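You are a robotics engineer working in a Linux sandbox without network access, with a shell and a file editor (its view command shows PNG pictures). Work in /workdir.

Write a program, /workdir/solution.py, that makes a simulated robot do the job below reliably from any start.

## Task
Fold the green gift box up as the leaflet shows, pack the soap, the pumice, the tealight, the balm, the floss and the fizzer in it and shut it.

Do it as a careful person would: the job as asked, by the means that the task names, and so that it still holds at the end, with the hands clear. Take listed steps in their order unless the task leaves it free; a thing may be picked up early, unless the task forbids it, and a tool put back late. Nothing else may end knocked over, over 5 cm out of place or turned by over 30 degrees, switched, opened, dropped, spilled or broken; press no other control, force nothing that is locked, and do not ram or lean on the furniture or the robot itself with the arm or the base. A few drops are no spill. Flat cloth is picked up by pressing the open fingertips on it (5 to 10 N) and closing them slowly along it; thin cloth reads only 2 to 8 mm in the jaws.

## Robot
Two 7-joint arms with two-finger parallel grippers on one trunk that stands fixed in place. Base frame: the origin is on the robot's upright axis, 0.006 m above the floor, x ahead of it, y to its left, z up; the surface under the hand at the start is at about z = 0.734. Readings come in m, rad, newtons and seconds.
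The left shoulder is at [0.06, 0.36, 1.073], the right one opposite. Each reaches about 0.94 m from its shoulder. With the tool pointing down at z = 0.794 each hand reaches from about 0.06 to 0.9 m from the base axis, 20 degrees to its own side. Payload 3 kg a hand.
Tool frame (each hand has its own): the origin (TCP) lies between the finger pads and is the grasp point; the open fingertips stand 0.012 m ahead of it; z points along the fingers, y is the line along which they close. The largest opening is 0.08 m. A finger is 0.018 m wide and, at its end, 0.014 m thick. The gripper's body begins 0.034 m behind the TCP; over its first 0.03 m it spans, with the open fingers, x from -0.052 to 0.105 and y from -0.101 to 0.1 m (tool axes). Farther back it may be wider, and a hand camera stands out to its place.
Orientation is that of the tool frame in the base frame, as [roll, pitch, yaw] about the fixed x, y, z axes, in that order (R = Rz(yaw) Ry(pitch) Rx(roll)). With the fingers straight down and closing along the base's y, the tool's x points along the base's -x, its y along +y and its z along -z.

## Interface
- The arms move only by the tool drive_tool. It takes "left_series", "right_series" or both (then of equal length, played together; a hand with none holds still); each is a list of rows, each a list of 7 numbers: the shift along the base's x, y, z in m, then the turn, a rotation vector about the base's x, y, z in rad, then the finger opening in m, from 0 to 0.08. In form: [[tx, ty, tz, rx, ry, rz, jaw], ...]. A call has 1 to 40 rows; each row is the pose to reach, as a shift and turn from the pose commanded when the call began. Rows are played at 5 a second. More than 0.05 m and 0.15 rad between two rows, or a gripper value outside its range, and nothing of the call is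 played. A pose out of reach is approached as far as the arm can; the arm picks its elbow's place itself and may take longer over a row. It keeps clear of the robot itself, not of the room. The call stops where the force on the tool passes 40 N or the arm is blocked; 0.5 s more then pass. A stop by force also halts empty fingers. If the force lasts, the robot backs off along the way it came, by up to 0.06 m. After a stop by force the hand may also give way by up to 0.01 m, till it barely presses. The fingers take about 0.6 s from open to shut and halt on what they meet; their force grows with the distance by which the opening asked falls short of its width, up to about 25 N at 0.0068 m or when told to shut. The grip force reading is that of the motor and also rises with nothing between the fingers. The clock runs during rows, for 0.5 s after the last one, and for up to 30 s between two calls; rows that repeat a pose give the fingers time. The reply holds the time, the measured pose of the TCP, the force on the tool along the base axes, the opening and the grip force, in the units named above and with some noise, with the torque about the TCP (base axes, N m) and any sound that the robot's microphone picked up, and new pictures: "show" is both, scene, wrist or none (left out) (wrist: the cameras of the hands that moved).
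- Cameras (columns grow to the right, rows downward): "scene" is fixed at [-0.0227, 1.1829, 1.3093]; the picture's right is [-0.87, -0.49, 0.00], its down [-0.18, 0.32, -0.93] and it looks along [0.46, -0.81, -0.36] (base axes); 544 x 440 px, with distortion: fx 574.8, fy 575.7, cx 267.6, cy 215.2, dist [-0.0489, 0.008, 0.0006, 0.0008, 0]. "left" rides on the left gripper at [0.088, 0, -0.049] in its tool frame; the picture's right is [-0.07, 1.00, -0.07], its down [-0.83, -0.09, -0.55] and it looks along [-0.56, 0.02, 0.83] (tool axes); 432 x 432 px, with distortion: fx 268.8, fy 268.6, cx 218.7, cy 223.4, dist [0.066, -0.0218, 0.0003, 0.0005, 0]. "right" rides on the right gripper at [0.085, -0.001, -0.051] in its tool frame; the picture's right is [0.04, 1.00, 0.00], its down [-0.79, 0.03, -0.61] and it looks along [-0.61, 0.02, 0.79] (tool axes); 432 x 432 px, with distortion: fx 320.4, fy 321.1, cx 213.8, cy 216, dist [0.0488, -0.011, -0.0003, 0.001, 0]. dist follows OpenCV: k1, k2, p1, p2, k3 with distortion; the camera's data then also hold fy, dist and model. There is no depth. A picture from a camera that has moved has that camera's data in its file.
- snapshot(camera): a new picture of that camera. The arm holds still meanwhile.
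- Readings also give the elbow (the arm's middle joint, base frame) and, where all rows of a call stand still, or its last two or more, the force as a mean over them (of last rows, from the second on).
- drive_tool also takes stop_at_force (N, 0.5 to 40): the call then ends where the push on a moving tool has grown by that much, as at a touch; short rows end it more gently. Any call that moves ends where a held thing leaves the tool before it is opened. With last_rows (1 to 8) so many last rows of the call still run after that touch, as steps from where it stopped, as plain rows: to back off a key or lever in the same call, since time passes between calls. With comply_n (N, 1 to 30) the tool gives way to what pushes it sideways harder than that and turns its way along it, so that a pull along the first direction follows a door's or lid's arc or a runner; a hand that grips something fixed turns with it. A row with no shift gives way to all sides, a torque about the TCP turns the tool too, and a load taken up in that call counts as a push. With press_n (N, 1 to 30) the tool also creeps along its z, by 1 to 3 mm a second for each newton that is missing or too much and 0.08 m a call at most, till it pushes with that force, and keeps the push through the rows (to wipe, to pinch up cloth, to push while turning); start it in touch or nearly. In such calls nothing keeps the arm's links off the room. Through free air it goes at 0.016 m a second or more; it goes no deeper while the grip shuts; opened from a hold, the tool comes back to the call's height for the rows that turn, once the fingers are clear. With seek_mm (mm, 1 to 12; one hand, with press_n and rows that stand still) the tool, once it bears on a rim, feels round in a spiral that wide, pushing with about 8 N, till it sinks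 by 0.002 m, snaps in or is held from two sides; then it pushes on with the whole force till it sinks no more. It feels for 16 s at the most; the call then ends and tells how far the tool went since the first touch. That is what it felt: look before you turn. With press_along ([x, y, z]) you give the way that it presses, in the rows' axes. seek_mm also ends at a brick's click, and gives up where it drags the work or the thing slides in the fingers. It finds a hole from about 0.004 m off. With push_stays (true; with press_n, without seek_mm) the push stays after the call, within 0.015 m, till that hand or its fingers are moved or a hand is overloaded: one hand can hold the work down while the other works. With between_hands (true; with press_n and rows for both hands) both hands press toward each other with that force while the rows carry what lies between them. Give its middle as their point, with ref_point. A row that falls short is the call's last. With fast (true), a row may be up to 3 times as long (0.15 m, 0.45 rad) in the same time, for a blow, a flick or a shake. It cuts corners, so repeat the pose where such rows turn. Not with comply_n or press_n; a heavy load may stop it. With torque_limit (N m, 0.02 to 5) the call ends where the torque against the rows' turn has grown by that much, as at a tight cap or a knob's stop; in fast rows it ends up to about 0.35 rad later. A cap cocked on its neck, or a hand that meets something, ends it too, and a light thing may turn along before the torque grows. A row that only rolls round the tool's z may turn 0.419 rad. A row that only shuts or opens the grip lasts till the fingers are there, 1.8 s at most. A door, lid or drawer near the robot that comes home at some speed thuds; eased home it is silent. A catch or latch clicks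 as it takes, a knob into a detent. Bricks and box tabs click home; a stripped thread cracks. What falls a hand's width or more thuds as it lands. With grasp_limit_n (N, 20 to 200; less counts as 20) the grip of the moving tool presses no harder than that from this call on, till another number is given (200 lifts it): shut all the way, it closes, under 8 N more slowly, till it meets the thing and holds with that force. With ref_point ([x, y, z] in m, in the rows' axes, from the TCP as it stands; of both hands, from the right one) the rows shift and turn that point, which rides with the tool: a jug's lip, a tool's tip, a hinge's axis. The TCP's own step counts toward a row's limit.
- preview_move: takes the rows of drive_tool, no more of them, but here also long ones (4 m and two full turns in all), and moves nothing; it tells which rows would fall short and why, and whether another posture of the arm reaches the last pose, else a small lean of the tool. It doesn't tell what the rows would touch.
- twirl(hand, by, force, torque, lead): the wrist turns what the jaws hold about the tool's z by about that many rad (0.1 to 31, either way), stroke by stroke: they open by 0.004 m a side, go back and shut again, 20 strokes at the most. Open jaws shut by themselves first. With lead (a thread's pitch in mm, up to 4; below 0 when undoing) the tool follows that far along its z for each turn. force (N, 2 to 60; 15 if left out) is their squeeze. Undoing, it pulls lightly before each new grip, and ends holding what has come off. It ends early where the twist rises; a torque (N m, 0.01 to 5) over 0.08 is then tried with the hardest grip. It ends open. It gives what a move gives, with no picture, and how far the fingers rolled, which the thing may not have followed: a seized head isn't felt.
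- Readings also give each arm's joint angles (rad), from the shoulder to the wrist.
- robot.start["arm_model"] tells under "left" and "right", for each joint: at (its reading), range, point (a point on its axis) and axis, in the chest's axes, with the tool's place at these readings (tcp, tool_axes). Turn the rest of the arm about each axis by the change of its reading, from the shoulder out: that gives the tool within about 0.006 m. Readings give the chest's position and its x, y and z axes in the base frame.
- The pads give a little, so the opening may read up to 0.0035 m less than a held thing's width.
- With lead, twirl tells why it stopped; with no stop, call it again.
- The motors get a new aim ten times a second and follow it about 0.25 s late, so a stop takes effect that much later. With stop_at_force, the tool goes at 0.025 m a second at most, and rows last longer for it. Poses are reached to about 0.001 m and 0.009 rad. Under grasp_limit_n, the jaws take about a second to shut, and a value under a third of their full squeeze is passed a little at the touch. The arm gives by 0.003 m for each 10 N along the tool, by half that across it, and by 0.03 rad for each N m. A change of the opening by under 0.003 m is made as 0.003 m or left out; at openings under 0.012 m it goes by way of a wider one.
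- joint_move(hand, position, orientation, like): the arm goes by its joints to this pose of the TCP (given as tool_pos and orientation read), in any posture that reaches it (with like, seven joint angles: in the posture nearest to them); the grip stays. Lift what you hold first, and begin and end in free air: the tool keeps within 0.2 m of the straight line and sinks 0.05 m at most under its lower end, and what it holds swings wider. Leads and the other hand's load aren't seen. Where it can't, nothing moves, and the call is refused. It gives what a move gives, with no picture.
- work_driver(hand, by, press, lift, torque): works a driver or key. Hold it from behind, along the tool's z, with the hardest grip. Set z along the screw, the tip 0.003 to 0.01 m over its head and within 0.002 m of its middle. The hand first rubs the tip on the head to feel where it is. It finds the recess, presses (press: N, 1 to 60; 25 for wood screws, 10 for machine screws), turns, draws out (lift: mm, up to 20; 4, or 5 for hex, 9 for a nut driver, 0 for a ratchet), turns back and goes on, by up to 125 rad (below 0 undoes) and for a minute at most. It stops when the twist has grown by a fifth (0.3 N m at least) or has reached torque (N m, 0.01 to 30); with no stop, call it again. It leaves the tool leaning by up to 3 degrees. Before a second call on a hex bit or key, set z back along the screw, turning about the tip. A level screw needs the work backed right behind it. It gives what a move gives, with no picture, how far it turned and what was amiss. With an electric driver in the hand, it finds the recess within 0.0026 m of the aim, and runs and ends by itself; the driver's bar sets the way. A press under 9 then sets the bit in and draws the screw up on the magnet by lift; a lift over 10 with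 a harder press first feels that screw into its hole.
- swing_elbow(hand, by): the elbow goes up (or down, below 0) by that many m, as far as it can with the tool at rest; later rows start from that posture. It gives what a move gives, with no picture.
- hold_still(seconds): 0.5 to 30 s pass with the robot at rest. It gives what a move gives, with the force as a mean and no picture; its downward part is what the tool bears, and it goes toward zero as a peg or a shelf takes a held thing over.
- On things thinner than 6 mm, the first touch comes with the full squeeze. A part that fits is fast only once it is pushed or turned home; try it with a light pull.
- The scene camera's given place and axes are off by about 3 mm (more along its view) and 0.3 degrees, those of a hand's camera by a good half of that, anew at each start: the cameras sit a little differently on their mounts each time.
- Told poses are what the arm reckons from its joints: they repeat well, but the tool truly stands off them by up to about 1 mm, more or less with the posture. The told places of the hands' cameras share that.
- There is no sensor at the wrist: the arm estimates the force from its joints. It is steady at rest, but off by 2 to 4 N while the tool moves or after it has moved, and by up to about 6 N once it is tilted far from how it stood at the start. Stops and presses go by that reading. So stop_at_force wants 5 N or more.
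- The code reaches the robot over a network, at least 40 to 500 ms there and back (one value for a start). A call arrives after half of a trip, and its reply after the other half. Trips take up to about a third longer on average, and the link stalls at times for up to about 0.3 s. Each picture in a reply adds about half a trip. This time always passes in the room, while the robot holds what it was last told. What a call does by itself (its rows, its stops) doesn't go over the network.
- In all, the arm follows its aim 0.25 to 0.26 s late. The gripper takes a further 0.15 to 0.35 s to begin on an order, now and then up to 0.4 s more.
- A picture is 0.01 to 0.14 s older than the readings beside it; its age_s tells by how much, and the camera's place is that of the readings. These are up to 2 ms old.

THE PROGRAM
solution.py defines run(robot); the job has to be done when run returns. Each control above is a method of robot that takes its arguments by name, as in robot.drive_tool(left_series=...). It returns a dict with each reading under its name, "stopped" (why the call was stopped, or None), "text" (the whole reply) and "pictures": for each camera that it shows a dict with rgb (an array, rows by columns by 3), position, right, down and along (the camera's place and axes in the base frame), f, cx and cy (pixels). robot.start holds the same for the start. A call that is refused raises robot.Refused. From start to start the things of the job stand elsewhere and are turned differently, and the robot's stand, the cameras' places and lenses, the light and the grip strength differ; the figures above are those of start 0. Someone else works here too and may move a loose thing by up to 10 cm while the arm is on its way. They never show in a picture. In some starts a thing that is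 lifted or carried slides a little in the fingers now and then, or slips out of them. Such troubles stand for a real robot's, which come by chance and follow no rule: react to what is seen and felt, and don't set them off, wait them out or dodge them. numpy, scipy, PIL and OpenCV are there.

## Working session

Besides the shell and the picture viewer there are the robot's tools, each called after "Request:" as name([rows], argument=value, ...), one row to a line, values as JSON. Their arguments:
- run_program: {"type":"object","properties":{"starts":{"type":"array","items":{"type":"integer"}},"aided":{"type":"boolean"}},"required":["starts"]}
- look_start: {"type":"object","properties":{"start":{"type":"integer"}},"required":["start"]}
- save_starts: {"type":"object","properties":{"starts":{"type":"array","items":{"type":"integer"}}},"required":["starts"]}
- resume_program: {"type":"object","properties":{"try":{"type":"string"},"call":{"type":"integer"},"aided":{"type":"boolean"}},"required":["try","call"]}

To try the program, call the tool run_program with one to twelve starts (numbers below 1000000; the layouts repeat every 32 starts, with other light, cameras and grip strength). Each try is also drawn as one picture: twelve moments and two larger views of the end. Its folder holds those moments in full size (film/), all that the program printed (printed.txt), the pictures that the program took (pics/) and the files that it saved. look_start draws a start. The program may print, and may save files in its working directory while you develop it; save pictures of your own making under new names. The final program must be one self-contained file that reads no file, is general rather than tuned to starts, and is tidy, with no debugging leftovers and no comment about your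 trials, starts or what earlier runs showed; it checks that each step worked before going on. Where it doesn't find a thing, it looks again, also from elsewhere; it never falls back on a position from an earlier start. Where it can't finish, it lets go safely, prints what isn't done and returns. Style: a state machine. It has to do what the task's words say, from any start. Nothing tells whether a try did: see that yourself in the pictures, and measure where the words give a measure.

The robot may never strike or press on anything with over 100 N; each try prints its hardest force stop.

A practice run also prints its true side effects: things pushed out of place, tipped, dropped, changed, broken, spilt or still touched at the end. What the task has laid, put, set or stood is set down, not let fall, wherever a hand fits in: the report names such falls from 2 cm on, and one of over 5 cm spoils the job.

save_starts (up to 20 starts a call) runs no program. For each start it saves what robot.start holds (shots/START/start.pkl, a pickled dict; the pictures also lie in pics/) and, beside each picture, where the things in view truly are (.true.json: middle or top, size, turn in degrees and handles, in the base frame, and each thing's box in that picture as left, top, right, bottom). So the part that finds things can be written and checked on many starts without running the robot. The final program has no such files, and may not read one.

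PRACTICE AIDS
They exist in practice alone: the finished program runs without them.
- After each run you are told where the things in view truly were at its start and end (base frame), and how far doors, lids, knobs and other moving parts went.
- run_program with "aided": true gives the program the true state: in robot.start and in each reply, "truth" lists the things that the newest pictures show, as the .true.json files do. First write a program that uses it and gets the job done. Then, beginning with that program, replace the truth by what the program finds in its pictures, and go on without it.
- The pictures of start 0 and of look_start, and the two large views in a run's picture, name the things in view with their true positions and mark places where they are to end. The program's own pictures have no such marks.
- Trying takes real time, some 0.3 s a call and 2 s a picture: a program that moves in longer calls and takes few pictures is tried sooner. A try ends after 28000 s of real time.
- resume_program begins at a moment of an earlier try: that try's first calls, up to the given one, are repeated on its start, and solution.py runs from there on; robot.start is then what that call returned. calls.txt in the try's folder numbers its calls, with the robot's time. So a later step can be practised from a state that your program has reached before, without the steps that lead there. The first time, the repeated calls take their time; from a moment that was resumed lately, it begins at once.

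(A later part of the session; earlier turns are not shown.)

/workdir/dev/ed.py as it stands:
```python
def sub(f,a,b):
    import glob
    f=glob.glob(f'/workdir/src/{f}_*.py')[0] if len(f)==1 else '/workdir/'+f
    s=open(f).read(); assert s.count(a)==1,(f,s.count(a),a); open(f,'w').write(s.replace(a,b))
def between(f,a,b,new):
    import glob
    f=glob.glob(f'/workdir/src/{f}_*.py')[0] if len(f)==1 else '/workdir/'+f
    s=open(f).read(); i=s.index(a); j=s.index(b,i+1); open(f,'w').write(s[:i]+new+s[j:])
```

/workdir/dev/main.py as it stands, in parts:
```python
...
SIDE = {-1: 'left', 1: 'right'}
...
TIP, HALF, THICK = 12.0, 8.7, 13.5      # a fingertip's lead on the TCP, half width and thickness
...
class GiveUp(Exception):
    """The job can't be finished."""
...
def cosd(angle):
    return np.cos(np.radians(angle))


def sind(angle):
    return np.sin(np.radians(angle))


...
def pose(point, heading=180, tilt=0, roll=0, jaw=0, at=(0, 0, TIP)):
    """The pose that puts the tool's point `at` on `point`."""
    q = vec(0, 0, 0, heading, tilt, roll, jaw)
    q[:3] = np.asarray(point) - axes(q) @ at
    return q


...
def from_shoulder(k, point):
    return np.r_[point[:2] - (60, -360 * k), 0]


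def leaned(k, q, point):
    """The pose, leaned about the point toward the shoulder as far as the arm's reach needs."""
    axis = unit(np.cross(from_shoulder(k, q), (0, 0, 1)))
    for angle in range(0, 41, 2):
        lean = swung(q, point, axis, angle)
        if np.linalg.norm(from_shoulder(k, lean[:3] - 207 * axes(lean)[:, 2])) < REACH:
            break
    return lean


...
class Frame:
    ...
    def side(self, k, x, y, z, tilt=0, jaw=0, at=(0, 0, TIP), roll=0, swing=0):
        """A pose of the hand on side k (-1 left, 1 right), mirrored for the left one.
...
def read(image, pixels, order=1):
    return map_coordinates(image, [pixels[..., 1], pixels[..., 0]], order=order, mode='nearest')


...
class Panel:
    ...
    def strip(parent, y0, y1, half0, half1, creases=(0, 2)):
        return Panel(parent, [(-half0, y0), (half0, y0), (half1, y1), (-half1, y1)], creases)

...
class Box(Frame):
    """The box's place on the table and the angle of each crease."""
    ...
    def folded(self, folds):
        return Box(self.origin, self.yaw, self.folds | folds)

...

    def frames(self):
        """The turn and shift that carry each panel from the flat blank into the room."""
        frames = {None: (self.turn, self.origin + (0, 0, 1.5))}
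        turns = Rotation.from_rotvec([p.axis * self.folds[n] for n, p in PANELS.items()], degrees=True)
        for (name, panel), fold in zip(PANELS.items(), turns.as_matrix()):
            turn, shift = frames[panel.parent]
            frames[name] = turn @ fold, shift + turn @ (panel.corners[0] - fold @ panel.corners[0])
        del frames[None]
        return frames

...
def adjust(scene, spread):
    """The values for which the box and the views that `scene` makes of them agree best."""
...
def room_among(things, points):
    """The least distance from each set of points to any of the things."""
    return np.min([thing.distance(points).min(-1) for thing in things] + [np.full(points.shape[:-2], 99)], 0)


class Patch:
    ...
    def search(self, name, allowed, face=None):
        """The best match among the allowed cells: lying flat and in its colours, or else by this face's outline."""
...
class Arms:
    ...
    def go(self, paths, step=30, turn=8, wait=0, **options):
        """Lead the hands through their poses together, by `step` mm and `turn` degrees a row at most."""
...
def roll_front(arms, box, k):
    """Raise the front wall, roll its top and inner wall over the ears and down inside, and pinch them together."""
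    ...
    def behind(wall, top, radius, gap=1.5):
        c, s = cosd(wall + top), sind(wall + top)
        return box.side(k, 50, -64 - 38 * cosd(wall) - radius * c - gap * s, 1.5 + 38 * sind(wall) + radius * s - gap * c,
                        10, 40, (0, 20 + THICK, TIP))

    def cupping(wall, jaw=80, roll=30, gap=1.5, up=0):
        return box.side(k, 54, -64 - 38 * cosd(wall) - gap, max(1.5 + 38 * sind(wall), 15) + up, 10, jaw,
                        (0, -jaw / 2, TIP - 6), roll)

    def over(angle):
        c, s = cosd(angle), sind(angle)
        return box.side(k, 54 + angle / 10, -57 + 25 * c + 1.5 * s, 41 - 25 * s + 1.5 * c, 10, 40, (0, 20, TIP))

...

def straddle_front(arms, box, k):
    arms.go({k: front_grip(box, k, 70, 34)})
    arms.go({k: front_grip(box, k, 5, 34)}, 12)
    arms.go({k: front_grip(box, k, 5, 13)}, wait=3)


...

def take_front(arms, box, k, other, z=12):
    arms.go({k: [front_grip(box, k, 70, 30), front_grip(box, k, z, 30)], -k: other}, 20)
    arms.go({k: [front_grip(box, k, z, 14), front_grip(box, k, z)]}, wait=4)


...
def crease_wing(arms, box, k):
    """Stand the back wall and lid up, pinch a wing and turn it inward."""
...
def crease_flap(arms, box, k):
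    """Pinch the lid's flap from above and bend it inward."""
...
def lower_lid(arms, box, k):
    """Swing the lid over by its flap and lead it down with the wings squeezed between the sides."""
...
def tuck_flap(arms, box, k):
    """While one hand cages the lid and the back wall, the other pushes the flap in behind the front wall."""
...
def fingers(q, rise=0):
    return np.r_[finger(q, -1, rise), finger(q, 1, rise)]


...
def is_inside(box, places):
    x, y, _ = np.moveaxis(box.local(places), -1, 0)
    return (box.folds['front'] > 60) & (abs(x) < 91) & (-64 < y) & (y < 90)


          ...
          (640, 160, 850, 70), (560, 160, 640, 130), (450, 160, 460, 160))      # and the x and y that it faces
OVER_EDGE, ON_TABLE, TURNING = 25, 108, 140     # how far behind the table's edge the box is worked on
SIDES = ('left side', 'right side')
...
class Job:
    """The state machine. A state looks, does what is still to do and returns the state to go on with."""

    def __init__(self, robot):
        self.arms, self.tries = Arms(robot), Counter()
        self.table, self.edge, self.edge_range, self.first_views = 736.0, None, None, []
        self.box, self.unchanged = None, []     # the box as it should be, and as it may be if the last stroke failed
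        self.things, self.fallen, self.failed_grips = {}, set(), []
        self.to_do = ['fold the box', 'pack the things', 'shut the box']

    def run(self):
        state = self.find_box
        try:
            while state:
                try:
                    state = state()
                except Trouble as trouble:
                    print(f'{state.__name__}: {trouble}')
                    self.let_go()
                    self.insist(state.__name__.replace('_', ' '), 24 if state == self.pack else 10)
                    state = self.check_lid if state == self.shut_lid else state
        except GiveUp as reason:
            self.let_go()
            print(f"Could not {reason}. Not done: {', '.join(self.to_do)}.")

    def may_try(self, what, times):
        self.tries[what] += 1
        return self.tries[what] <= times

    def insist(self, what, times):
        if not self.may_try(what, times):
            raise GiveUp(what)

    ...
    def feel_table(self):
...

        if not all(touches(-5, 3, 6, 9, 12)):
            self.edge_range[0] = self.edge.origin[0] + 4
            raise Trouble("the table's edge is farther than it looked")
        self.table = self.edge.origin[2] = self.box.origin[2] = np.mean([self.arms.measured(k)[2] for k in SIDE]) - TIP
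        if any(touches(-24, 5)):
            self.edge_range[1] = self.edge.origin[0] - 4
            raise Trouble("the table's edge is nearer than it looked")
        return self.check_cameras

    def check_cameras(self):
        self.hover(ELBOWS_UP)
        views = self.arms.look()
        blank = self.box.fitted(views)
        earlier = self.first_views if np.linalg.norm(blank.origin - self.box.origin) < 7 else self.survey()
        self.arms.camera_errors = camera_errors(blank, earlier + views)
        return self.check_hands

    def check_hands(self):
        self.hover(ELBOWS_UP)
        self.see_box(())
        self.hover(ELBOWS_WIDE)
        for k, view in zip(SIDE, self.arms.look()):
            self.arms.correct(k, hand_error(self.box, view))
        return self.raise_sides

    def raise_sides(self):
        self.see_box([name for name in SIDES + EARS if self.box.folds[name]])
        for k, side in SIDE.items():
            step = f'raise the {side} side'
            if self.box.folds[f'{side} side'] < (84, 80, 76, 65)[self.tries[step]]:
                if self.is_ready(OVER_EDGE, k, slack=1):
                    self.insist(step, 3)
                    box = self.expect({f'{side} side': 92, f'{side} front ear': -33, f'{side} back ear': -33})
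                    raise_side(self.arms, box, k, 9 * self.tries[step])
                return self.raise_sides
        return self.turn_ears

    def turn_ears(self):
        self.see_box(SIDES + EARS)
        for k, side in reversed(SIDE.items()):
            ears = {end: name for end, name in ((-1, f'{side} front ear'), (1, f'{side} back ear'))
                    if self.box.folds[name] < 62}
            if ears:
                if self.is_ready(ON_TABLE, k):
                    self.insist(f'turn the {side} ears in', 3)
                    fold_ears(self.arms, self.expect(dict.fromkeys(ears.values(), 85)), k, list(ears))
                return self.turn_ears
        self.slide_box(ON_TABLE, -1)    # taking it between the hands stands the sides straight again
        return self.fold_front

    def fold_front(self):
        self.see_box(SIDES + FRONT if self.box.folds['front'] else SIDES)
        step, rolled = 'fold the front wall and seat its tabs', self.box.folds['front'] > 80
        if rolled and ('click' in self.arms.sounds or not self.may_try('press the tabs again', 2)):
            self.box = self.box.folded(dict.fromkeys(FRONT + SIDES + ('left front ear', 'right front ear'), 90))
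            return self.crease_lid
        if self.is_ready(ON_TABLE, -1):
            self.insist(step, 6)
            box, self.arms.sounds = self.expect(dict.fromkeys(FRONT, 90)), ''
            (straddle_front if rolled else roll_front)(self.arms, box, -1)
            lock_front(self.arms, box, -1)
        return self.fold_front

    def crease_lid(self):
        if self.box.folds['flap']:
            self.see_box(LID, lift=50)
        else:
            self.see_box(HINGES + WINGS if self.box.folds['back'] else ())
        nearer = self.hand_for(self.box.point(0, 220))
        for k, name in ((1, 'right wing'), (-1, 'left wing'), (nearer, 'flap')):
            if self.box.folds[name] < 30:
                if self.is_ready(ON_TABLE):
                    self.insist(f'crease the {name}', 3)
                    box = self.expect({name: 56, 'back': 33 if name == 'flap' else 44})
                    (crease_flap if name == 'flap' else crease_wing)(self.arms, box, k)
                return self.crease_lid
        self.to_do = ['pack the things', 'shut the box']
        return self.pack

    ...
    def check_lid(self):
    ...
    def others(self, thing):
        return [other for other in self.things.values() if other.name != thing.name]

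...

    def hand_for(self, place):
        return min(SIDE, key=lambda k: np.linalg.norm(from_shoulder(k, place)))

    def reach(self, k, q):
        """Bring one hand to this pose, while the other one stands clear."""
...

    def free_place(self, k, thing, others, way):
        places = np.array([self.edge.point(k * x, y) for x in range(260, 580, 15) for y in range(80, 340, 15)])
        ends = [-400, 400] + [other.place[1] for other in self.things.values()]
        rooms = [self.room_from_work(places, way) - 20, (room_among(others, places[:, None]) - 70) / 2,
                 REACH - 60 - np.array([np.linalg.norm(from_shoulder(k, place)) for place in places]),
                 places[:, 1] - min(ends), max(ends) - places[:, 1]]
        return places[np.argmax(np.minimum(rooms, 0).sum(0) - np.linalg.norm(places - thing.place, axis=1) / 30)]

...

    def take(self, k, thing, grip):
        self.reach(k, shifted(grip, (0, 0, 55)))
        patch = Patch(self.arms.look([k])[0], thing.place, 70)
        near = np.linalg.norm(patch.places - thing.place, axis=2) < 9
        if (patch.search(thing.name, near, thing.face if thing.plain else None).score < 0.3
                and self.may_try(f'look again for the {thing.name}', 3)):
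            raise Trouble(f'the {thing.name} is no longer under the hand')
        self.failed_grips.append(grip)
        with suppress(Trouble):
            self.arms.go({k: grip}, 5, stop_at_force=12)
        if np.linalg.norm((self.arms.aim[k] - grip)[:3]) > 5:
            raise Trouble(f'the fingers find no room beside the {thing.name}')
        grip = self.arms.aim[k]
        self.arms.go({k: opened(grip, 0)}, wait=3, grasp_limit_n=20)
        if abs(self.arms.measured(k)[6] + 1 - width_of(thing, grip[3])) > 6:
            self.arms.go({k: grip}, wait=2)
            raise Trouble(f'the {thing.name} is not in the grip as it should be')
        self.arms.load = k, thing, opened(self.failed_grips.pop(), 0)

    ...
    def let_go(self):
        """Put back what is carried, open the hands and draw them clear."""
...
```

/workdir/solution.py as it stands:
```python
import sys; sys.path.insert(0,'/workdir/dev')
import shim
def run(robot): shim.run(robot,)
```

View /workdir/runs/085_start340/film.png

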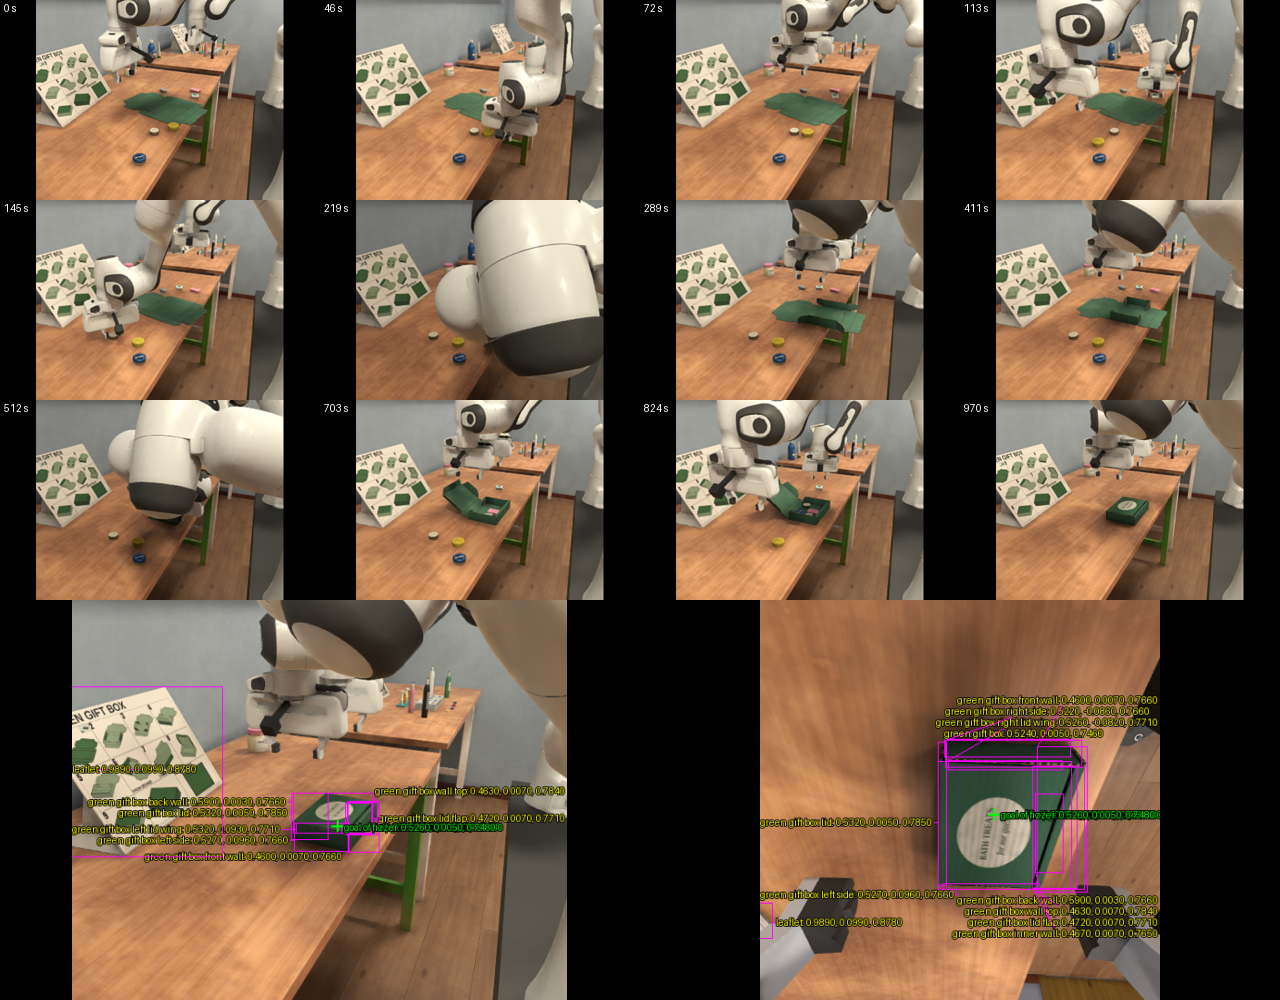

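```bash
cd /workdir; ls runs/003_start0/pics runs/004_start0/pics | grep png | head -30; python - <<'E'
import cv2,numpy as np,glob
ims={s:cv2.imread(f'/workdir/shots/{s}/pics/000_scene.png') for s in range(32)}
rows=[np.hstack([cv2.resize(ims[s][40:300,0:260],(190,190),interpolation=cv2.INTER_AREA) for s in range(r*8,r*8+8)]) for r in range(4)]
cv2.imwrite('/workdir/pics/leaflets.png',np.vstack(rows))
E
```

```text
000_left.png
000_right.png
000_scene.png
002_right.png
004_right.png
005_right.png
007_right.png
008_right.png
010_right.png
000_left.png
000_right.png
000_scene.png
001_left.png
005_left.png
010_left.png
014_left.png
```

View /workdir/pics/leaflets.png

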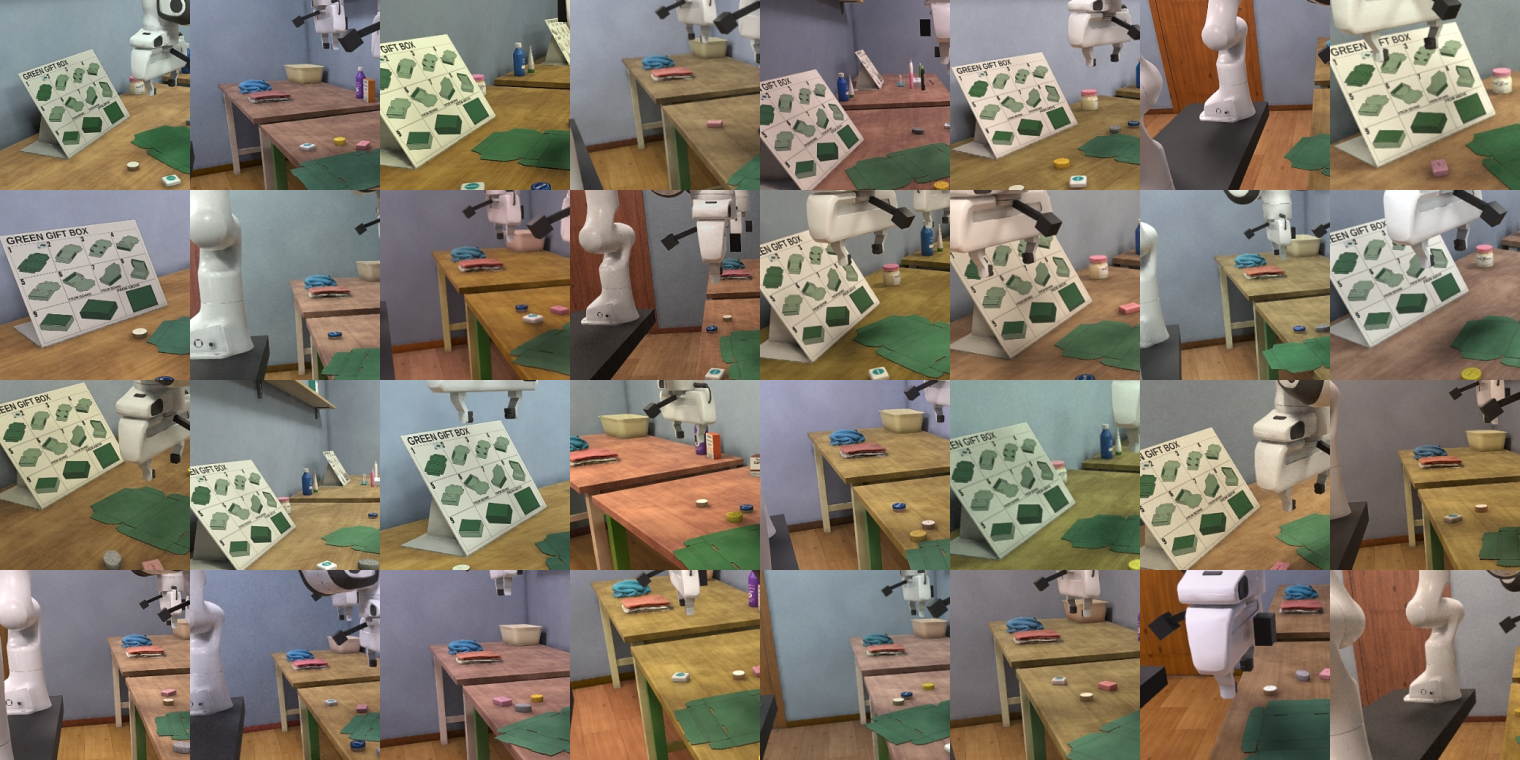

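```bash
cd /workdir; python - <<'E'
import cv2,numpy as np,glob
fs=sorted(glob.glob('/workdir/runs/003_start0/pics/0*_right.png'))[1:]
ims=[cv2.imread(f) for f in fs]
cv2.imwrite('/workdir/pics/leaflet_close.png',np.vstack([np.hstack(ims[:3]),np.hstack(ims[3:6])]))
E
```

```text
(no output)
```

View /workdir/pics/leaflet_close.png

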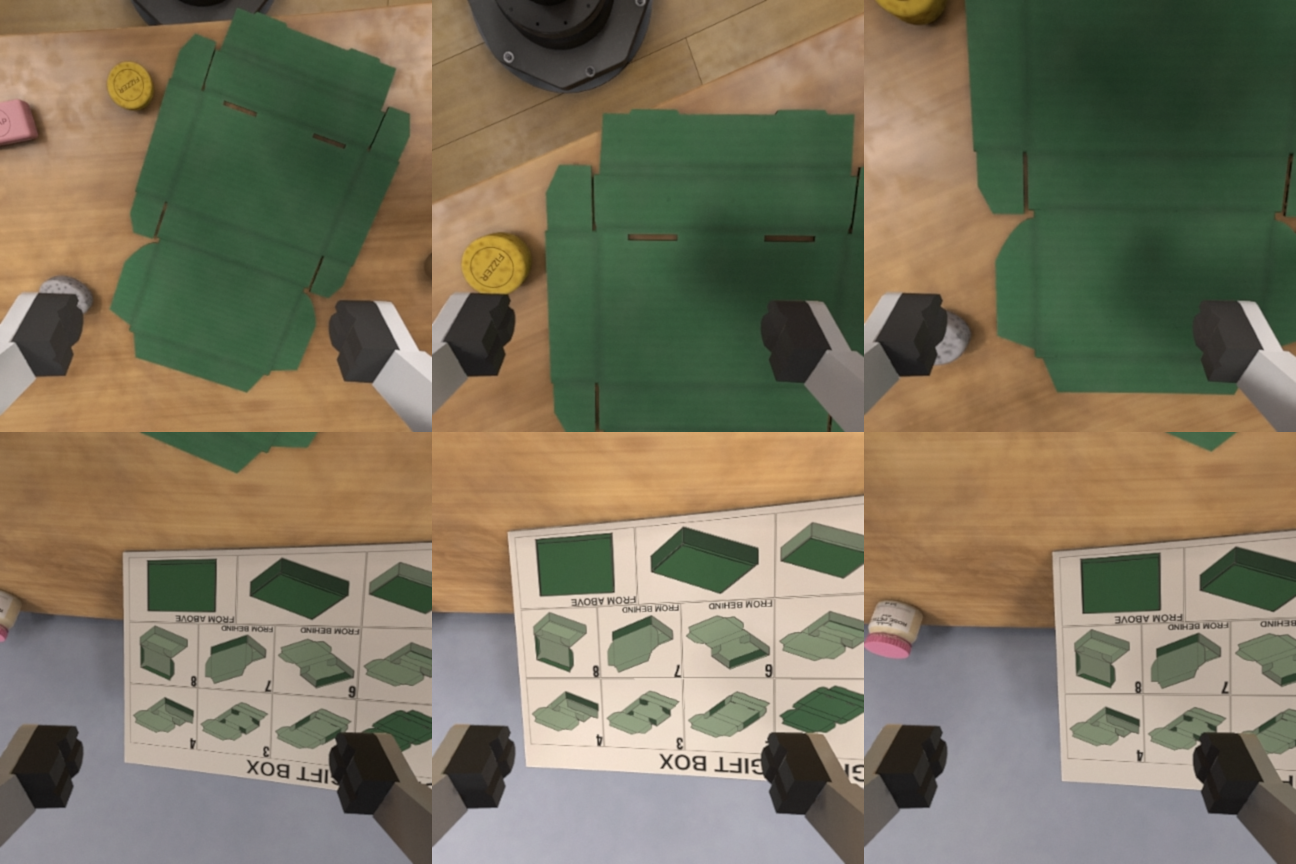

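```bash
cd /workdir/dev && python - <<'E'
from ed import *
sub('g',"OVER_EDGE, ON_TABLE, TURNING =","ROUGH_TABLE = 736                               # the table's height until it has been seen and felt\nOVER_EDGE, ON_TABLE, TURNING =")
sub('g',"= 736.0, None, None, []","= ROUGH_TABLE, None, None, []")
sub('g','''    """The state machine. A state looks, does what is still to do and returns the state to go on with."""
''','''    """The state machine. A state looks, does what is still to do and returns the state to go on with:

    find_box > feel_table > check_cameras > check_hands > raise_sides > turn_ears > fold_front > crease_lid
    > pack > shut_lid > check_lid. A state that has worked on the box returns itself, so that its work is checked.
    """
''')
sub('g','''        except GiveUp as reason:
            self.let_go()
            print(f"Could not {reason}. Not done: {', '.join(self.to_do)}.")
''','''        except Exception as reason:     # whatever ends the job early, the hands let go first
            self.let_go()
            print(f"Stopped: {reason}. Not done: {', '.join(self.to_do)}.")
''')
sub('g',"            raise GiveUp(what)","            raise GiveUp(f'could not {what}')")
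sub('g',"    def may_try(self, what, times):\n",'    def may_try(self, what, times):\n        """Count a try; tells whether it is within so many."""\n')
sub('g',"    def insist(self, what, times):\n",'    def insist(self, what, times):\n        """Count a try at something that has to work, and give up after so many."""\n')
for name,doc in (('find_box','Look over the table for the flat blank.'),
                 ('check_cameras','Learn from the blank how the cameras sit on the hands.'),
                 ('check_hands','Learn from the blank how far wide elbows put the hands off.'),
                 ('raise_sides',"Stand both sides up, with the blank's front over the table's edge."),
                 ('turn_ears',"Turn the sides' four ears inward."),
                 ('fold_front','Roll the front wall over the ears and press its tabs into the floor until they click.'),
                 ('crease_lid',"Raise the back wall and bend the lid's wings and flap inward."),
                 ('pack','Lay the next thing into the box, until all are seen to lie well in it.'),
                 ('shut_lid','Lower the lid with its wings inside, tuck its flap in and press it home.'),
                 ('check_lid','End the job if the lid lies level and neither a wing nor the flap sticks out.')):
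    sub('g',f"    def {name}(self):\n",f'    def {name}(self):\n        """{doc}"""\n')
sub('g',"    def free_place(self, k, thing, others, way):\n",'    def free_place(self, k, thing, others, way):\n        """A place near the thing that is within reach and clear of the work and of the others."""\n')
sub('g',"    def take(self, k, thing, grip):\n",'    def take(self, k, thing, grip):\n        """Grip the thing, if it is still there, and check the grip by its width."""\n')
sub('e',"def straddle_front(arms, box, k):\n",'def straddle_front(arms, box, k):\n    """Set the fingers astride a front wall that is rolled already."""\n')
sub('e',"def take_front(arms, box, k, other, z=12):\n",'def take_front(arms, box, k, other, z=12):\n    """Pinch the front wall with hand k, while the other hand goes to its pose."""\n')
sub('g',"if self.box.folds[name] < 30:","if self.box.folds[name] < 25:")
E
cd /workdir; dev/mk; python - <<'E'
import ast,re,collections
src=open('/workdir/dev/main.py').read(); t=ast.parse(src)
uses=collections.Counter(n.id for n in ast.walk(t) if isinstance(n,ast.Name) and isinstance(n.ctx,ast.Load))+collections.Counter(n.attr for n in ast.walk(t) if isinstance(n,ast.Attribute) and isinstance(n.ctx,ast.Load))
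for n in ast.walk(t):
    if isinstance(n,(ast.FunctionDef,ast.ClassDef)) and not uses[n.name] and not n.name.startswith('__'): print('unused def',n.name)
    if isinstance(n,ast.alias) and not uses[n.asname or n.name]: print('unused import',n.name)
    if isinstance(n,ast.Attribute) and isinstance(n.ctx,ast.Store) and not uses[n.attr]: print('unused attr',n.attr)
    if isinstance(n,ast.FunctionDef):
        loads={m.id for m in ast.walk(n) if isinstance(m,ast.Name) and isinstance(m.ctx,ast.Load)}
        st={m.id for m in ast.walk(n) if isinstance(m,ast.Name) and isinstance(m.ctx,ast.Store)}|{a.arg for a in n.args.args}
        if st-loads-{'_'}: print('unused in',n.name,st-loads-{'_'})
for n in t.body:
    if isinstance(n,ast.Assign):
        for m in ast.walk(n):
            if isinstance(m,ast.Name) and isinstance(m.ctx,ast.Store) and not uses[m.id]: print('unused const',m.id)
L=src.split('\n'); print(len(L),'lines')
for i,l in enumerate(L):
    if len(l)>120: print(i+1,len(l),l)
print([l for l in L if re.search(r'truth|open\(|pickle|TODO|debug',l)]); print([l.strip() for l in L if 'print(' in l])
E
```

```text
unused in hand_for {'self'}
1649 lines
178 121         self.green = np.float32(np.clip(np.minimum(g - r - 0.45 * card, g - b + 0.2) / (0.4 * card), -1, 1) * self.clear)
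390 124                     if cover > best + 5 and all(abs(trial.folds[n] - 52) <= max(60, abs(box.folds[n] - 52)) for n in outer):
447 122     return dict(zip(SIDE, np.split(adjust(scene, np.r_[np.tile([2, 2, 3, 0.2, 0.2, 0.2], 2), 30, 30, 0.2, 30]), [6, 12])))
599 122     return max((patch.search(name, cells, face) for patch, cells in zip(patches, allowed)), key=lambda thing: thing.score)
608 126         allowed = [cells & (np.linalg.norm(patch.places - best.place, axis=2) > 30) for patch, cells in zip(patches, allowed)]
654 123         place, turn, width = (np.asarray(self.reply[f'{SIDE[k]}_{name}']) for name in ('tool_pos', 'orientation', 'width'))
674 124             count = int(max(max(np.linalg.norm(w[:3]) / step, np.hypot(w[3] + w[5], w[4]) / turn) for w in ways) - 1e-6) + 1
851 122         return box.side(k, 50, -64 - 38 * cosd(wall) - radius * c - gap * s, 1.5 + 38 * sind(wall) + radius * s - gap * c,
871 128         arms.go({k: [*map(cupping, np.linspace(wall, 90, 6)), *(cupping(90, jaw, 34) for jaw in range(72, 31, -8))]}, 4, wait=1)
877 121         arms.go({k: [behind(60, 0, 35), behind(90, 0, 35, 5), behind(90, 20, 35), behind(90, 45, 36), behind(90, 70, 40),
930 121         return box.side(k, x, 65.5 + radius * cosd(angle), radius * sind(angle) - 21.5, tilt, jaw, (-HALF, jaw / 2, TIP))
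933 124         return box.side(k, 86.7 + 9 * cosd(angle), 64 - 9 * sind(angle), 117, 25, jaw, (-HALF, 0, TIP + back), swing=-angle)
957 126         return box.side(k, 45, 64 + 156.3 * cosd(angle) + out, 1.5 + 156.3 * sind(angle) + up, 10, jaw, (0, 0, TIP + 4), roll)
1083 126         room = min(8, walls, room_among(neighbours, fingers(q, 12)), height - 8, max(height - 22, room_among(others, camera)))
1437 121         found |= {name: thing for name, thing in self.things.items() if thing.plain and is_inside(self.box, thing.place)}
[]
["print(f'{state.__name__}: {trouble}')", 'print(f"Stopped: {reason}. Not done: {\', \'.join(self.to_do)}.")', "print('The box is folded, packed and shut.')"]
```

```bash
cd /workdir/dev && cp main.py /tmp/main_before.py && python - <<'E'
from ed import *
sub('a',"        self.green = np.float32(np.clip(np.minimum(g - r - 0.45 * card, g - b + 0.2) / (0.4 * card), -1, 1) * self.clear)\n",
"        greenness = np.minimum(g - r - 0.45 * card, g - b + 0.2) / (0.4 * card)\n        self.green = np.float32(np.clip(greenness, -1, 1) * self.clear)\n")
sub('b',"if cover > best + 5 and all(abs(trial.folds[n] - 52) <= max(60, abs(box.folds[n] - 52)) for n in outer):","if cover > best + 5 and trial.overbend() <= box.overbend():")
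sub('b',"    def frames(self):\n",'''    def overbend(self):
        """How far its creases are beyond the angles at which card can rest."""
        return sum(max(-8 - angle, 0, angle - 112) for angle in self.folds.values())

    def frames(self):
''')
sub('b',"    return dict(zip(SIDE, np.split(adjust(scene, np.r_[np.tile([2, 2, 3, 0.2, 0.2, 0.2], 2), 30, 30, 0.2, 30]), [6, 12])))",
"    spread = np.r_[np.tile([2, 2, 3, 0.2, 0.2, 0.2], 2), 30, 30, 0.2, 30]\n    return dict(zip(SIDE, np.split(adjust(scene, spread), [6, 12])))")
sub('c',"    return max((patch.search(name, cells, face) for patch, cells in zip(patches, allowed)), key=lambda thing: thing.score)",
"    matches = [patch.search(name, cells, face) for patch, cells in zip(patches, allowed)]\n    return max(matches, key=lambda thing: thing.score)")
sub('c',"axis=2) > 30) for patch, cells in zip(patches, allowed)]","axis=2) > 30)\n                   for patch, cells in zip(patches, allowed)]")
sub('d',"{name}']) for name in ('tool_pos', 'orientation', 'width'))","{name}'])\n                              for name in ('tool_pos', 'orientation', 'width'))")
sub('d',"            count = int(max(max(np.linalg.norm(w[:3]) / step, np.hypot(w[3] + w[5], w[4]) / turn) for w in ways) - 1e-6) + 1\n",
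"            length = max(max(np.linalg.norm(w[:3]) / step, np.hypot(w[3] + w[5], w[4]) / turn) for w in ways)\n            count = int(length - 1e-6) + 1\n")
sub('e',"""        return box.side(k, 50, -64 - 38 * cosd(wall) - radius * c - gap * s, 1.5 + 38 * sind(wall) + radius * s - gap * c,
                        10, 40, (0, 20 + THICK, TIP))""","""        y, z = -64 - 38 * cosd(wall) - radius * c - gap * s, 1.5 + 38 * sind(wall) + radius * s - gap * c
        return box.side(k, 50, y, z, 10, 40, (0, 20 + THICK, TIP))""")
sub('e',"        arms.go({k: [*map(cupping, np.linspace(wall, 90, 6)), *(cupping(90, jaw, 34) for jaw in range(72, 31, -8))]}, 4, wait=1)\n",
"        closing = [cupping(90, jaw, 34) for jaw in range(72, 31, -8)]\n        arms.go({k: [*map(cupping, np.linspace(wall, 90, 6)), *closing]}, 4, wait=1)\n")
sub('e',"""behind(90, 45, 36), behind(90, 70, 40),
                     over(0)]}""","""behind(90, 45, 36),
                     behind(90, 70, 40), over(0)]}""")
sub('e',"        return box.side(k, x, 65.5 + radius * cosd(angle), radius * sind(angle) - 21.5, tilt, jaw, (-HALF, jaw / 2, TIP))",
"        y, z = 65.5 + radius * cosd(angle), radius * sind(angle) - 21.5\n        return box.side(k, x, y, z, tilt, jaw, (-HALF, jaw / 2, TIP))")
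sub('e',"        return box.side(k, 86.7 + 9 * cosd(angle), 64 - 9 * sind(angle), 117, 25, jaw, (-HALF, 0, TIP + back), swing=-angle)",
"        x, y = 86.7 + 9 * cosd(angle), 64 - 9 * sind(angle)\n        return box.side(k, x, y, 117, 25, jaw, (-HALF, 0, TIP + back), swing=-angle)")
sub('e',"        return box.side(k, 45, 64 + 156.3 * cosd(angle) + out, 1.5 + 156.3 * sind(angle) + up, 10, jaw, (0, 0, TIP + 4), roll)",
"        y, z = 64 + 156.3 * cosd(angle) + out, 1.5 + 156.3 * sind(angle) + up\n        return box.side(k, 45, y, z, 10, jaw, (0, 0, TIP + 4), roll)")
sub('f',"        room = min(8, walls, room_among(neighbours, fingers(q, 12)), height - 8, max(height - 22, room_among(others, camera)))",
"        camera_room = min(height - 8, max(height - 22, room_among(others, camera)))\n        room = min(8, walls, room_among(neighbours, fingers(q, 12)), camera_room)")
sub('g',"self.things.items() if thing.plain and is_inside(self.box, thing.place)}","self.things.items()\n                  if thing.plain and is_inside(self.box, thing.place)}")
sub('g',"""    def hand_for(self, place):
        return min(SIDE, key=lambda k: np.linalg.norm(from_shoulder(k, place)))

""","")
sub('a',"def leaned(k, q, point):","""def nearer_hand(place):
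    return min(SIDE, key=lambda k: np.linalg.norm(from_shoulder(k, place)))


def leaned(k, q, point):""")
E
cd /workdir; sed -i 's/self\.hand_for(/nearer_hand(/' src/g_job.py; dev/mk; awk 'length>120' dev/main.py; cd dev; python - <<'E'
import importlib.util,numpy as np,sys
def load(n,p):
    s=importlib.util.spec_from_file_location(n,p); m=importlib.util.module_from_spec(s); sys.modules[n]=m; s.loader.exec_module(m); return m
out=[]
for n,p in (('a','/tmp/main_before.py'),('b','/workdir/dev/main.py')):
    m=load(n,p); R=[]
    class Rec(m.Arms):
        def __init__(s): s.aim={k:m.pose((500,-k*110,900),180+90*k) for k in m.SIDE}; s.sounds=''; s.load=None
        def play(s,rows,o):
            for r in rows: s.aim.update(r); R.append(np.r_[s.aim[-1],s.aim[1]])
    a=Rec(); b=m.Box((500,10,740),-87)
    for k in (-1,1):
        m.roll_front(a,b,k); m.roll_front(a,b.folded({'front':40,'top':50,'inner':50}),k); m.crease_wing(a,b,k); m.crease_flap(a,b.folded({'back':44}),k); m.lower_lid(a,b.folded({'back':33}),k); m.tuck_flap(a,b,k)
    out.append(np.array(R))
print(out[0].shape,out[1].shape,np.abs(out[0]-out[1]).max())
E
cd /workdir; cp dev/main.py solution.py; md5sum solution.py; wc -l solution.py
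```

```text
(1271, 14) (1271, 14) 0.0
ff7e80531a6cf59c6c9628b772ee6e62  solution.py
1665 solution.py
```

Request:
run_program(starts=[1026,1027,1028,1029,1031,1032,1034,1035,1047,1048,1050,1051])

```text
start 1026: the program ran to its end; ended at 937 s after 464 calls; force stops 5, the hardest at 48 N; side effects: none; picture: runs/086_start1026/film.png
truly, at the start (base frame, m): green gift box middle [0.565, -0.05, 0.744], turned -91.0 degrees; soap middle [0.594, -0.245, 0.751], turned -68.0 degrees; green gift box inside top [0.567, -0.05, 0.745], turned -91.0 degrees; pumice middle [0.498, -0.224, 0.752], turned -56.0 degrees; tealight middle [0.531, -0.448, 0.751], turned 33.0 degrees; balm middle [0.578, 0.2, 0.752], turned -120.0 degrees; floss middle [0.712, 0.224, 0.751], turned -158.0 degrees; fizzer middle [0.531, 0.302, 0.752], turned -125.0 degrees; green gift box left front ear middle [0.482, 0.062, 0.744], turned to 0.0 degrees (shut 90.0, open 0.0); green gift box left side middle [0.567, 0.061, 0.744], turned to 0.0 degrees (shut 90.0, open 0.0); green gift box left back ear middle [0.649, 0.059, 0.744], turned to 0.0 degrees (shut 90.0, open 0.0); green gift box front wall middle [0.482, -0.049, 0.744], turned to -0.0 degrees (shut 90.0, open 0.0); green gift box wall top middle [0.459, -0.048, 0.744], turned to -0.0 degrees (shut 90.0, open 0.0); green gift box inner wall middle [0.437, -0.048, 0.744], turned to 0.0 degrees (shut 90.0, open 0.0); green gift box left lid wing middle [0.73, 0.048, 0.744], turned to 0.0 degrees (shut 90.0, open 0.0); green gift box back wall middle [0.648, -0.051, 0.744], turned to -0.0 degrees (shut 90.0, open 0.0)
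truly, at the end (base frame, m): green gift box middle [0.5, 0.021, 0.744], turned -91.0 degrees; green gift box left lid wing middle [0.506, 0.108, 0.773], turned to 87.9 degrees (shut 90.0, open 0.0); green gift box right lid wing middle [0.502, -0.067, 0.773], turned to 87.9 degrees (shut 90.0, open 0.0); green gift box left back ear middle [0.562, 0.089, 0.762], turned to 89.3 degrees (shut 90.0, open 0.0); green gift box left side middle [0.502, 0.112, 0.763], turned to 91.5 degrees (shut 90.0, open 0.0); green gift box right side middle [0.498, -0.07, 0.763], turned to 91.5 degrees (shut 90.0, open 0.0); green gift box lid middle [0.508, 0.021, 0.787], turned to 88.9 degrees (shut 90.0, open 0.0); green gift box back wall middle [0.565, 0.02, 0.763], turned to 86.1 degrees (shut 90.0, open 0.0); green gift box lid flap middle [0.447, 0.022, 0.777], turned to 88.5 degrees (shut 90.0, open 0.0); green gift box wall top middle [0.439, 0.022, 0.781], turned to 94.1 degrees (shut 90.0, open 0.0); green gift box inner wall middle [0.443, 0.022, 0.763], turned to 84.8 degrees (shut 90.0, open 0.0); green gift box front wall middle [0.435, 0.022, 0.763], turned to 89.2 degrees (shut 90.0, open 0.0); leaflet middle [0.973, -0.068, 0.875], turned -93.0 degrees
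truly, parts that move: green gift box left front ear turns from 90 (shut) to 0 (open) degrees: 0 at the start, -65.5 to 162.5 on the way, 89.5 at the end; green gift box left side turns from 90 (shut) to 0 (open) degrees: 0 at the start, 0 to 156.3 on the way, 91.5 at the end; green gift box left back ear turns from 90 (shut) to 0 (open) degrees: 0 at the start, -65.5 to 160.4 on the way, 89.3 at the end; green gift box front wall turns from 90 (shut) to 0 (open) degrees: -0 at the start, -0.1 to 91.6 on the way, 89.2 at the end; green gift box wall top turns from 90 (shut) to 0 (open) degrees: -0 at the start, -0 to 98.3 on the way, 94.1 at the end; green gift box inner wall turns from 90 (shut) to 0 (open) degrees: 0 at the start, 0 to 108.4 on the way, 84.8 at the end; green gift box left lid wing turns from 90 (shut) to 0 (open) degrees: 0 at the start, 0 to 104 on the way, 87.9 at the end; green gift box back wall turns from 90 (shut) to 0 (open) degrees: -0 at the start, -0.1 to 90.7 on the way, 86.1 at the end
shut_lid: stopped in row 21 (left hand): the force on the tool passed its limit at 43 N (the readings are from after the stop); the commanded pose is now the measured one
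shut_lid: stopped in row 19 (left hand): the force on the tool passed its limit at 43 N (the readings are from after the stop); the commanded pose is now the measured one
shut_lid: stopped in row 23 (right hand): the force on the tool passed its limit at 41 N (the readings are from after the stop); the commanded pose is now the measured one
shut_lid: stopped in row 10 (left hand): the force on the tool passed its limit at 40 N (the readings are from after the stop); the commanded pose is now the measured one
shut_lid: stopped in row 10 (left hand): the force on the tool passed its limit at 48 N (the readings are from after the stop); the commanded pose is now the measured one
Stopped: could not shut the lid. Not done: shut the box.

start 1027: the program ran to its end; ended at 1005 s after 498 calls; force stops 0; side effects: none; picture: runs/086_start1027/film.png
truly, at the start (base frame, m): green gift box middle [0.565, -0.283, 0.735], turned -59.0 degrees; soap middle [0.558, 0.149, 0.743], turned -38.0 degrees; green gift box inside top [0.566, -0.282, 0.736], turned -59.0 degrees; pumice middle [0.611, -0.499, 0.743], turned 141.0 degrees; tealight middle [0.808, 0.041, 0.741], turned -122.0 degrees; balm middle [0.662, -0.003, 0.743], turned -149.0 degrees; floss middle [0.464, -0.456, 0.741], turned -175.0 degrees; fizzer middle [0.534, -0.483, 0.743], turned 73.0 degrees; green gift box left lid wing middle [0.652, -0.112, 0.735], turned to 0.0 degrees (shut 90.0, open 0.0); green gift box left back ear middle [0.578, -0.146, 0.735], turned to 0.0 degrees (shut 90.0, open 0.0); green gift box inner wall middle [0.456, -0.35, 0.735], turned to 0.0 degrees (shut 90.0, open 0.0); green gift box lid middle [0.702, -0.199, 0.735], turned to -0.0 degrees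 (shut 90.0, open 0.0); green gift box lid flap middle [0.765, -0.161, 0.735], turned to 0.0 degrees (shut 90.0, open 0.0); green gift box left side middle [0.507, -0.189, 0.735], turned to 0.0 degrees (shut 90.0, open 0.0); green gift box wall top middle [0.475, -0.338, 0.735], turned to -0.0 degrees (shut 90.0, open 0.0); green gift box right front ear middle [0.551, -0.421, 0.735], turned to 0.0 degrees (shut 90.0, open 0.0)
truly, at the end (base frame, m): green gift box middle [0.548, -0.011, 0.735], turned -96.0 degrees; green gift box inside top [0.55, -0.011, 0.736], turned -96.0 degrees; green gift box left lid wing middle [0.562, 0.076, 0.76], turned to 87.5 degrees (shut 90.0, open 0.0); green gift box right lid wing middle [0.543, -0.098, 0.76], turned to 87.5 degrees (shut 90.0, open 0.0); green gift box left side middle [0.558, 0.08, 0.754], turned to 91.4 degrees (shut 90.0, open 0.0); green gift box right side middle [0.538, -0.101, 0.754], turned to 91.3 degrees (shut 90.0, open 0.0); green gift box lid middle [0.555, -0.011, 0.774], turned to 92.8 degrees (shut 90.0, open 0.0); green gift box back wall middle [0.613, -0.018, 0.754], turned to 86.5 degrees (shut 90.0, open 0.0); green gift box wall top middle [0.488, -0.004, 0.773], turned to 92.9 degrees (shut 90.0, open 0.0); green gift box lid flap middle [0.496, -0.005, 0.76], turned to 86.2 degrees (shut 90.0, open 0.0); green gift box inner wall middle [0.491, -0.004, 0.754], turned to 86.1 degrees (shut 90.0, open 0.0); green gift box front wall middle [0.484, -0.004, 0.754], turned to 89.2 degrees (shut 90.0, open 0.0); leaflet middle [1.0, -0.252, 0.866], turned -97.0 degrees
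truly, parts that move: green gift box left lid wing turns from 90 (shut) to 0 (open) degrees: 0 at the start, -0.1 to 103.6 on the way, 87.5 at the end; green gift box left back ear turns from 90 (shut) to 0 (open) degrees: 0 at the start, -66.4 to 154.3 on the way, 89.3 at the end; green gift box inner wall turns from 90 (shut) to 0 (open) degrees: 0 at the start, 0 to 109.7 on the way, 86.1 at the end; green gift box lid turns from 90 (shut) to 0 (open) degrees: -0 at the start, -0.4 to 92.8 on the way, 92.8 at the end; green gift box lid flap turns from 90 (shut) to 0 (open) degrees: 0 at the start, -14.1 to 107.1 on the way, 86.2 at the end; green gift box left side turns from 90 (shut) to 0 (open) degrees: 0 at the start, 0 to 156.6 on the way, 91.4 at the end; green gift box wall top turns from 90 (shut) to 0 (open) degrees: -0 at the start, -0 to 98.6 on the way, 92.9 at the end; green gift box right front ear turns from 90 (shut) to 0 (open) degrees: 0 at the start, -57.7 to 160.8 on the way, 89.5 at the end
pack: stopped in row 18 (left hand): the held thing left the tool; the commanded pose is now the measured one
The box is folded, packed and shut.

start 1028: the program ran to its end; ended at 817 s after 398 calls; force stops 0; side effects: none; picture: runs/086_start1028/film.png
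truly, at the start (base frame, m): green gift box middle [0.625, 0.028, 0.743], turned -60.0 degrees; soap middle [0.451, 0.105, 0.75], turned -160.0 degrees; green gift box inside top [0.627, 0.029, 0.744], turned -60.0 degrees; pumice middle [0.692, -0.254, 0.751], turned 142.0 degrees; tealight middle [0.51, -0.228, 0.749], turned -138.0 degrees; balm middle [0.478, 0.297, 0.75], turned -163.0 degrees; floss middle [0.564, -0.318, 0.75], turned -3.0 degrees; fizzer middle [0.596, 0.224, 0.75], turned -63.0 degrees; green gift box left side middle [0.57, 0.124, 0.743], turned to 0.0 degrees (shut 90.0, open 0.0); green gift box left back ear middle [0.642, 0.165, 0.743], turned to 0.0 degrees (shut 90.0, open 0.0); green gift box left front ear middle [0.497, 0.082, 0.743], turned to 0.0 degrees (shut 90.0, open 0.0); green gift box left lid wing middle [0.718, 0.197, 0.743], turned to 0.0 degrees (shut 90.0, open 0.0); green gift box right front ear middle [0.607, -0.109, 0.743], turned to 0.0 degrees (shut 90.0, open 0.0); green gift box back wall middle [0.698, 0.07, 0.743], turned to -0.0 degrees (shut 90.0, open 0.0); green gift box front wall middle [0.553, -0.013, 0.743], turned to -0.0 degrees (shut 90.0, open 0.0); green gift box right side middle [0.68, -0.068, 0.743], turned to 0.0 degrees (shut 90.0, open 0.0)
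truly, at the end (base frame, m): green gift box inside top [0.523, 0.013, 0.744], turned -83.0 degrees; green gift box right lid wing middle [0.537, -0.074, 0.767], turned to 87.5 degrees (shut 90.0, open 0.0); green gift box left lid wing middle [0.514, 0.1, 0.767], turned to 87.3 degrees (shut 90.0, open 0.0); green gift box right side middle [0.533, -0.078, 0.762], turned to 91.5 degrees (shut 90.0, open 0.0); green gift box left side middle [0.509, 0.103, 0.762], turned to 90.8 degrees (shut 90.0, open 0.0); green gift box lid middle [0.528, 0.013, 0.781], turned to 93.1 degrees (shut 90.0, open 0.0); green gift box back wall middle [0.586, 0.021, 0.762], turned to 86.6 degrees (shut 90.0, open 0.0); green gift box wall top middle [0.461, 0.004, 0.781], turned to 93.9 degrees (shut 90.0, open 0.0); green gift box lid flap middle [0.469, 0.005, 0.767], turned to 85.9 degrees (shut 90.0, open 0.0); green gift box inner wall middle [0.464, 0.005, 0.762], turned to 85.0 degrees (shut 90.0, open 0.0); green gift box front wall middle [0.457, 0.004, 0.762], turned to 89.2 degrees (shut 90.0, open 0.0); leaflet middle [1.002, 0.022, 0.874], turned -95.0 degrees
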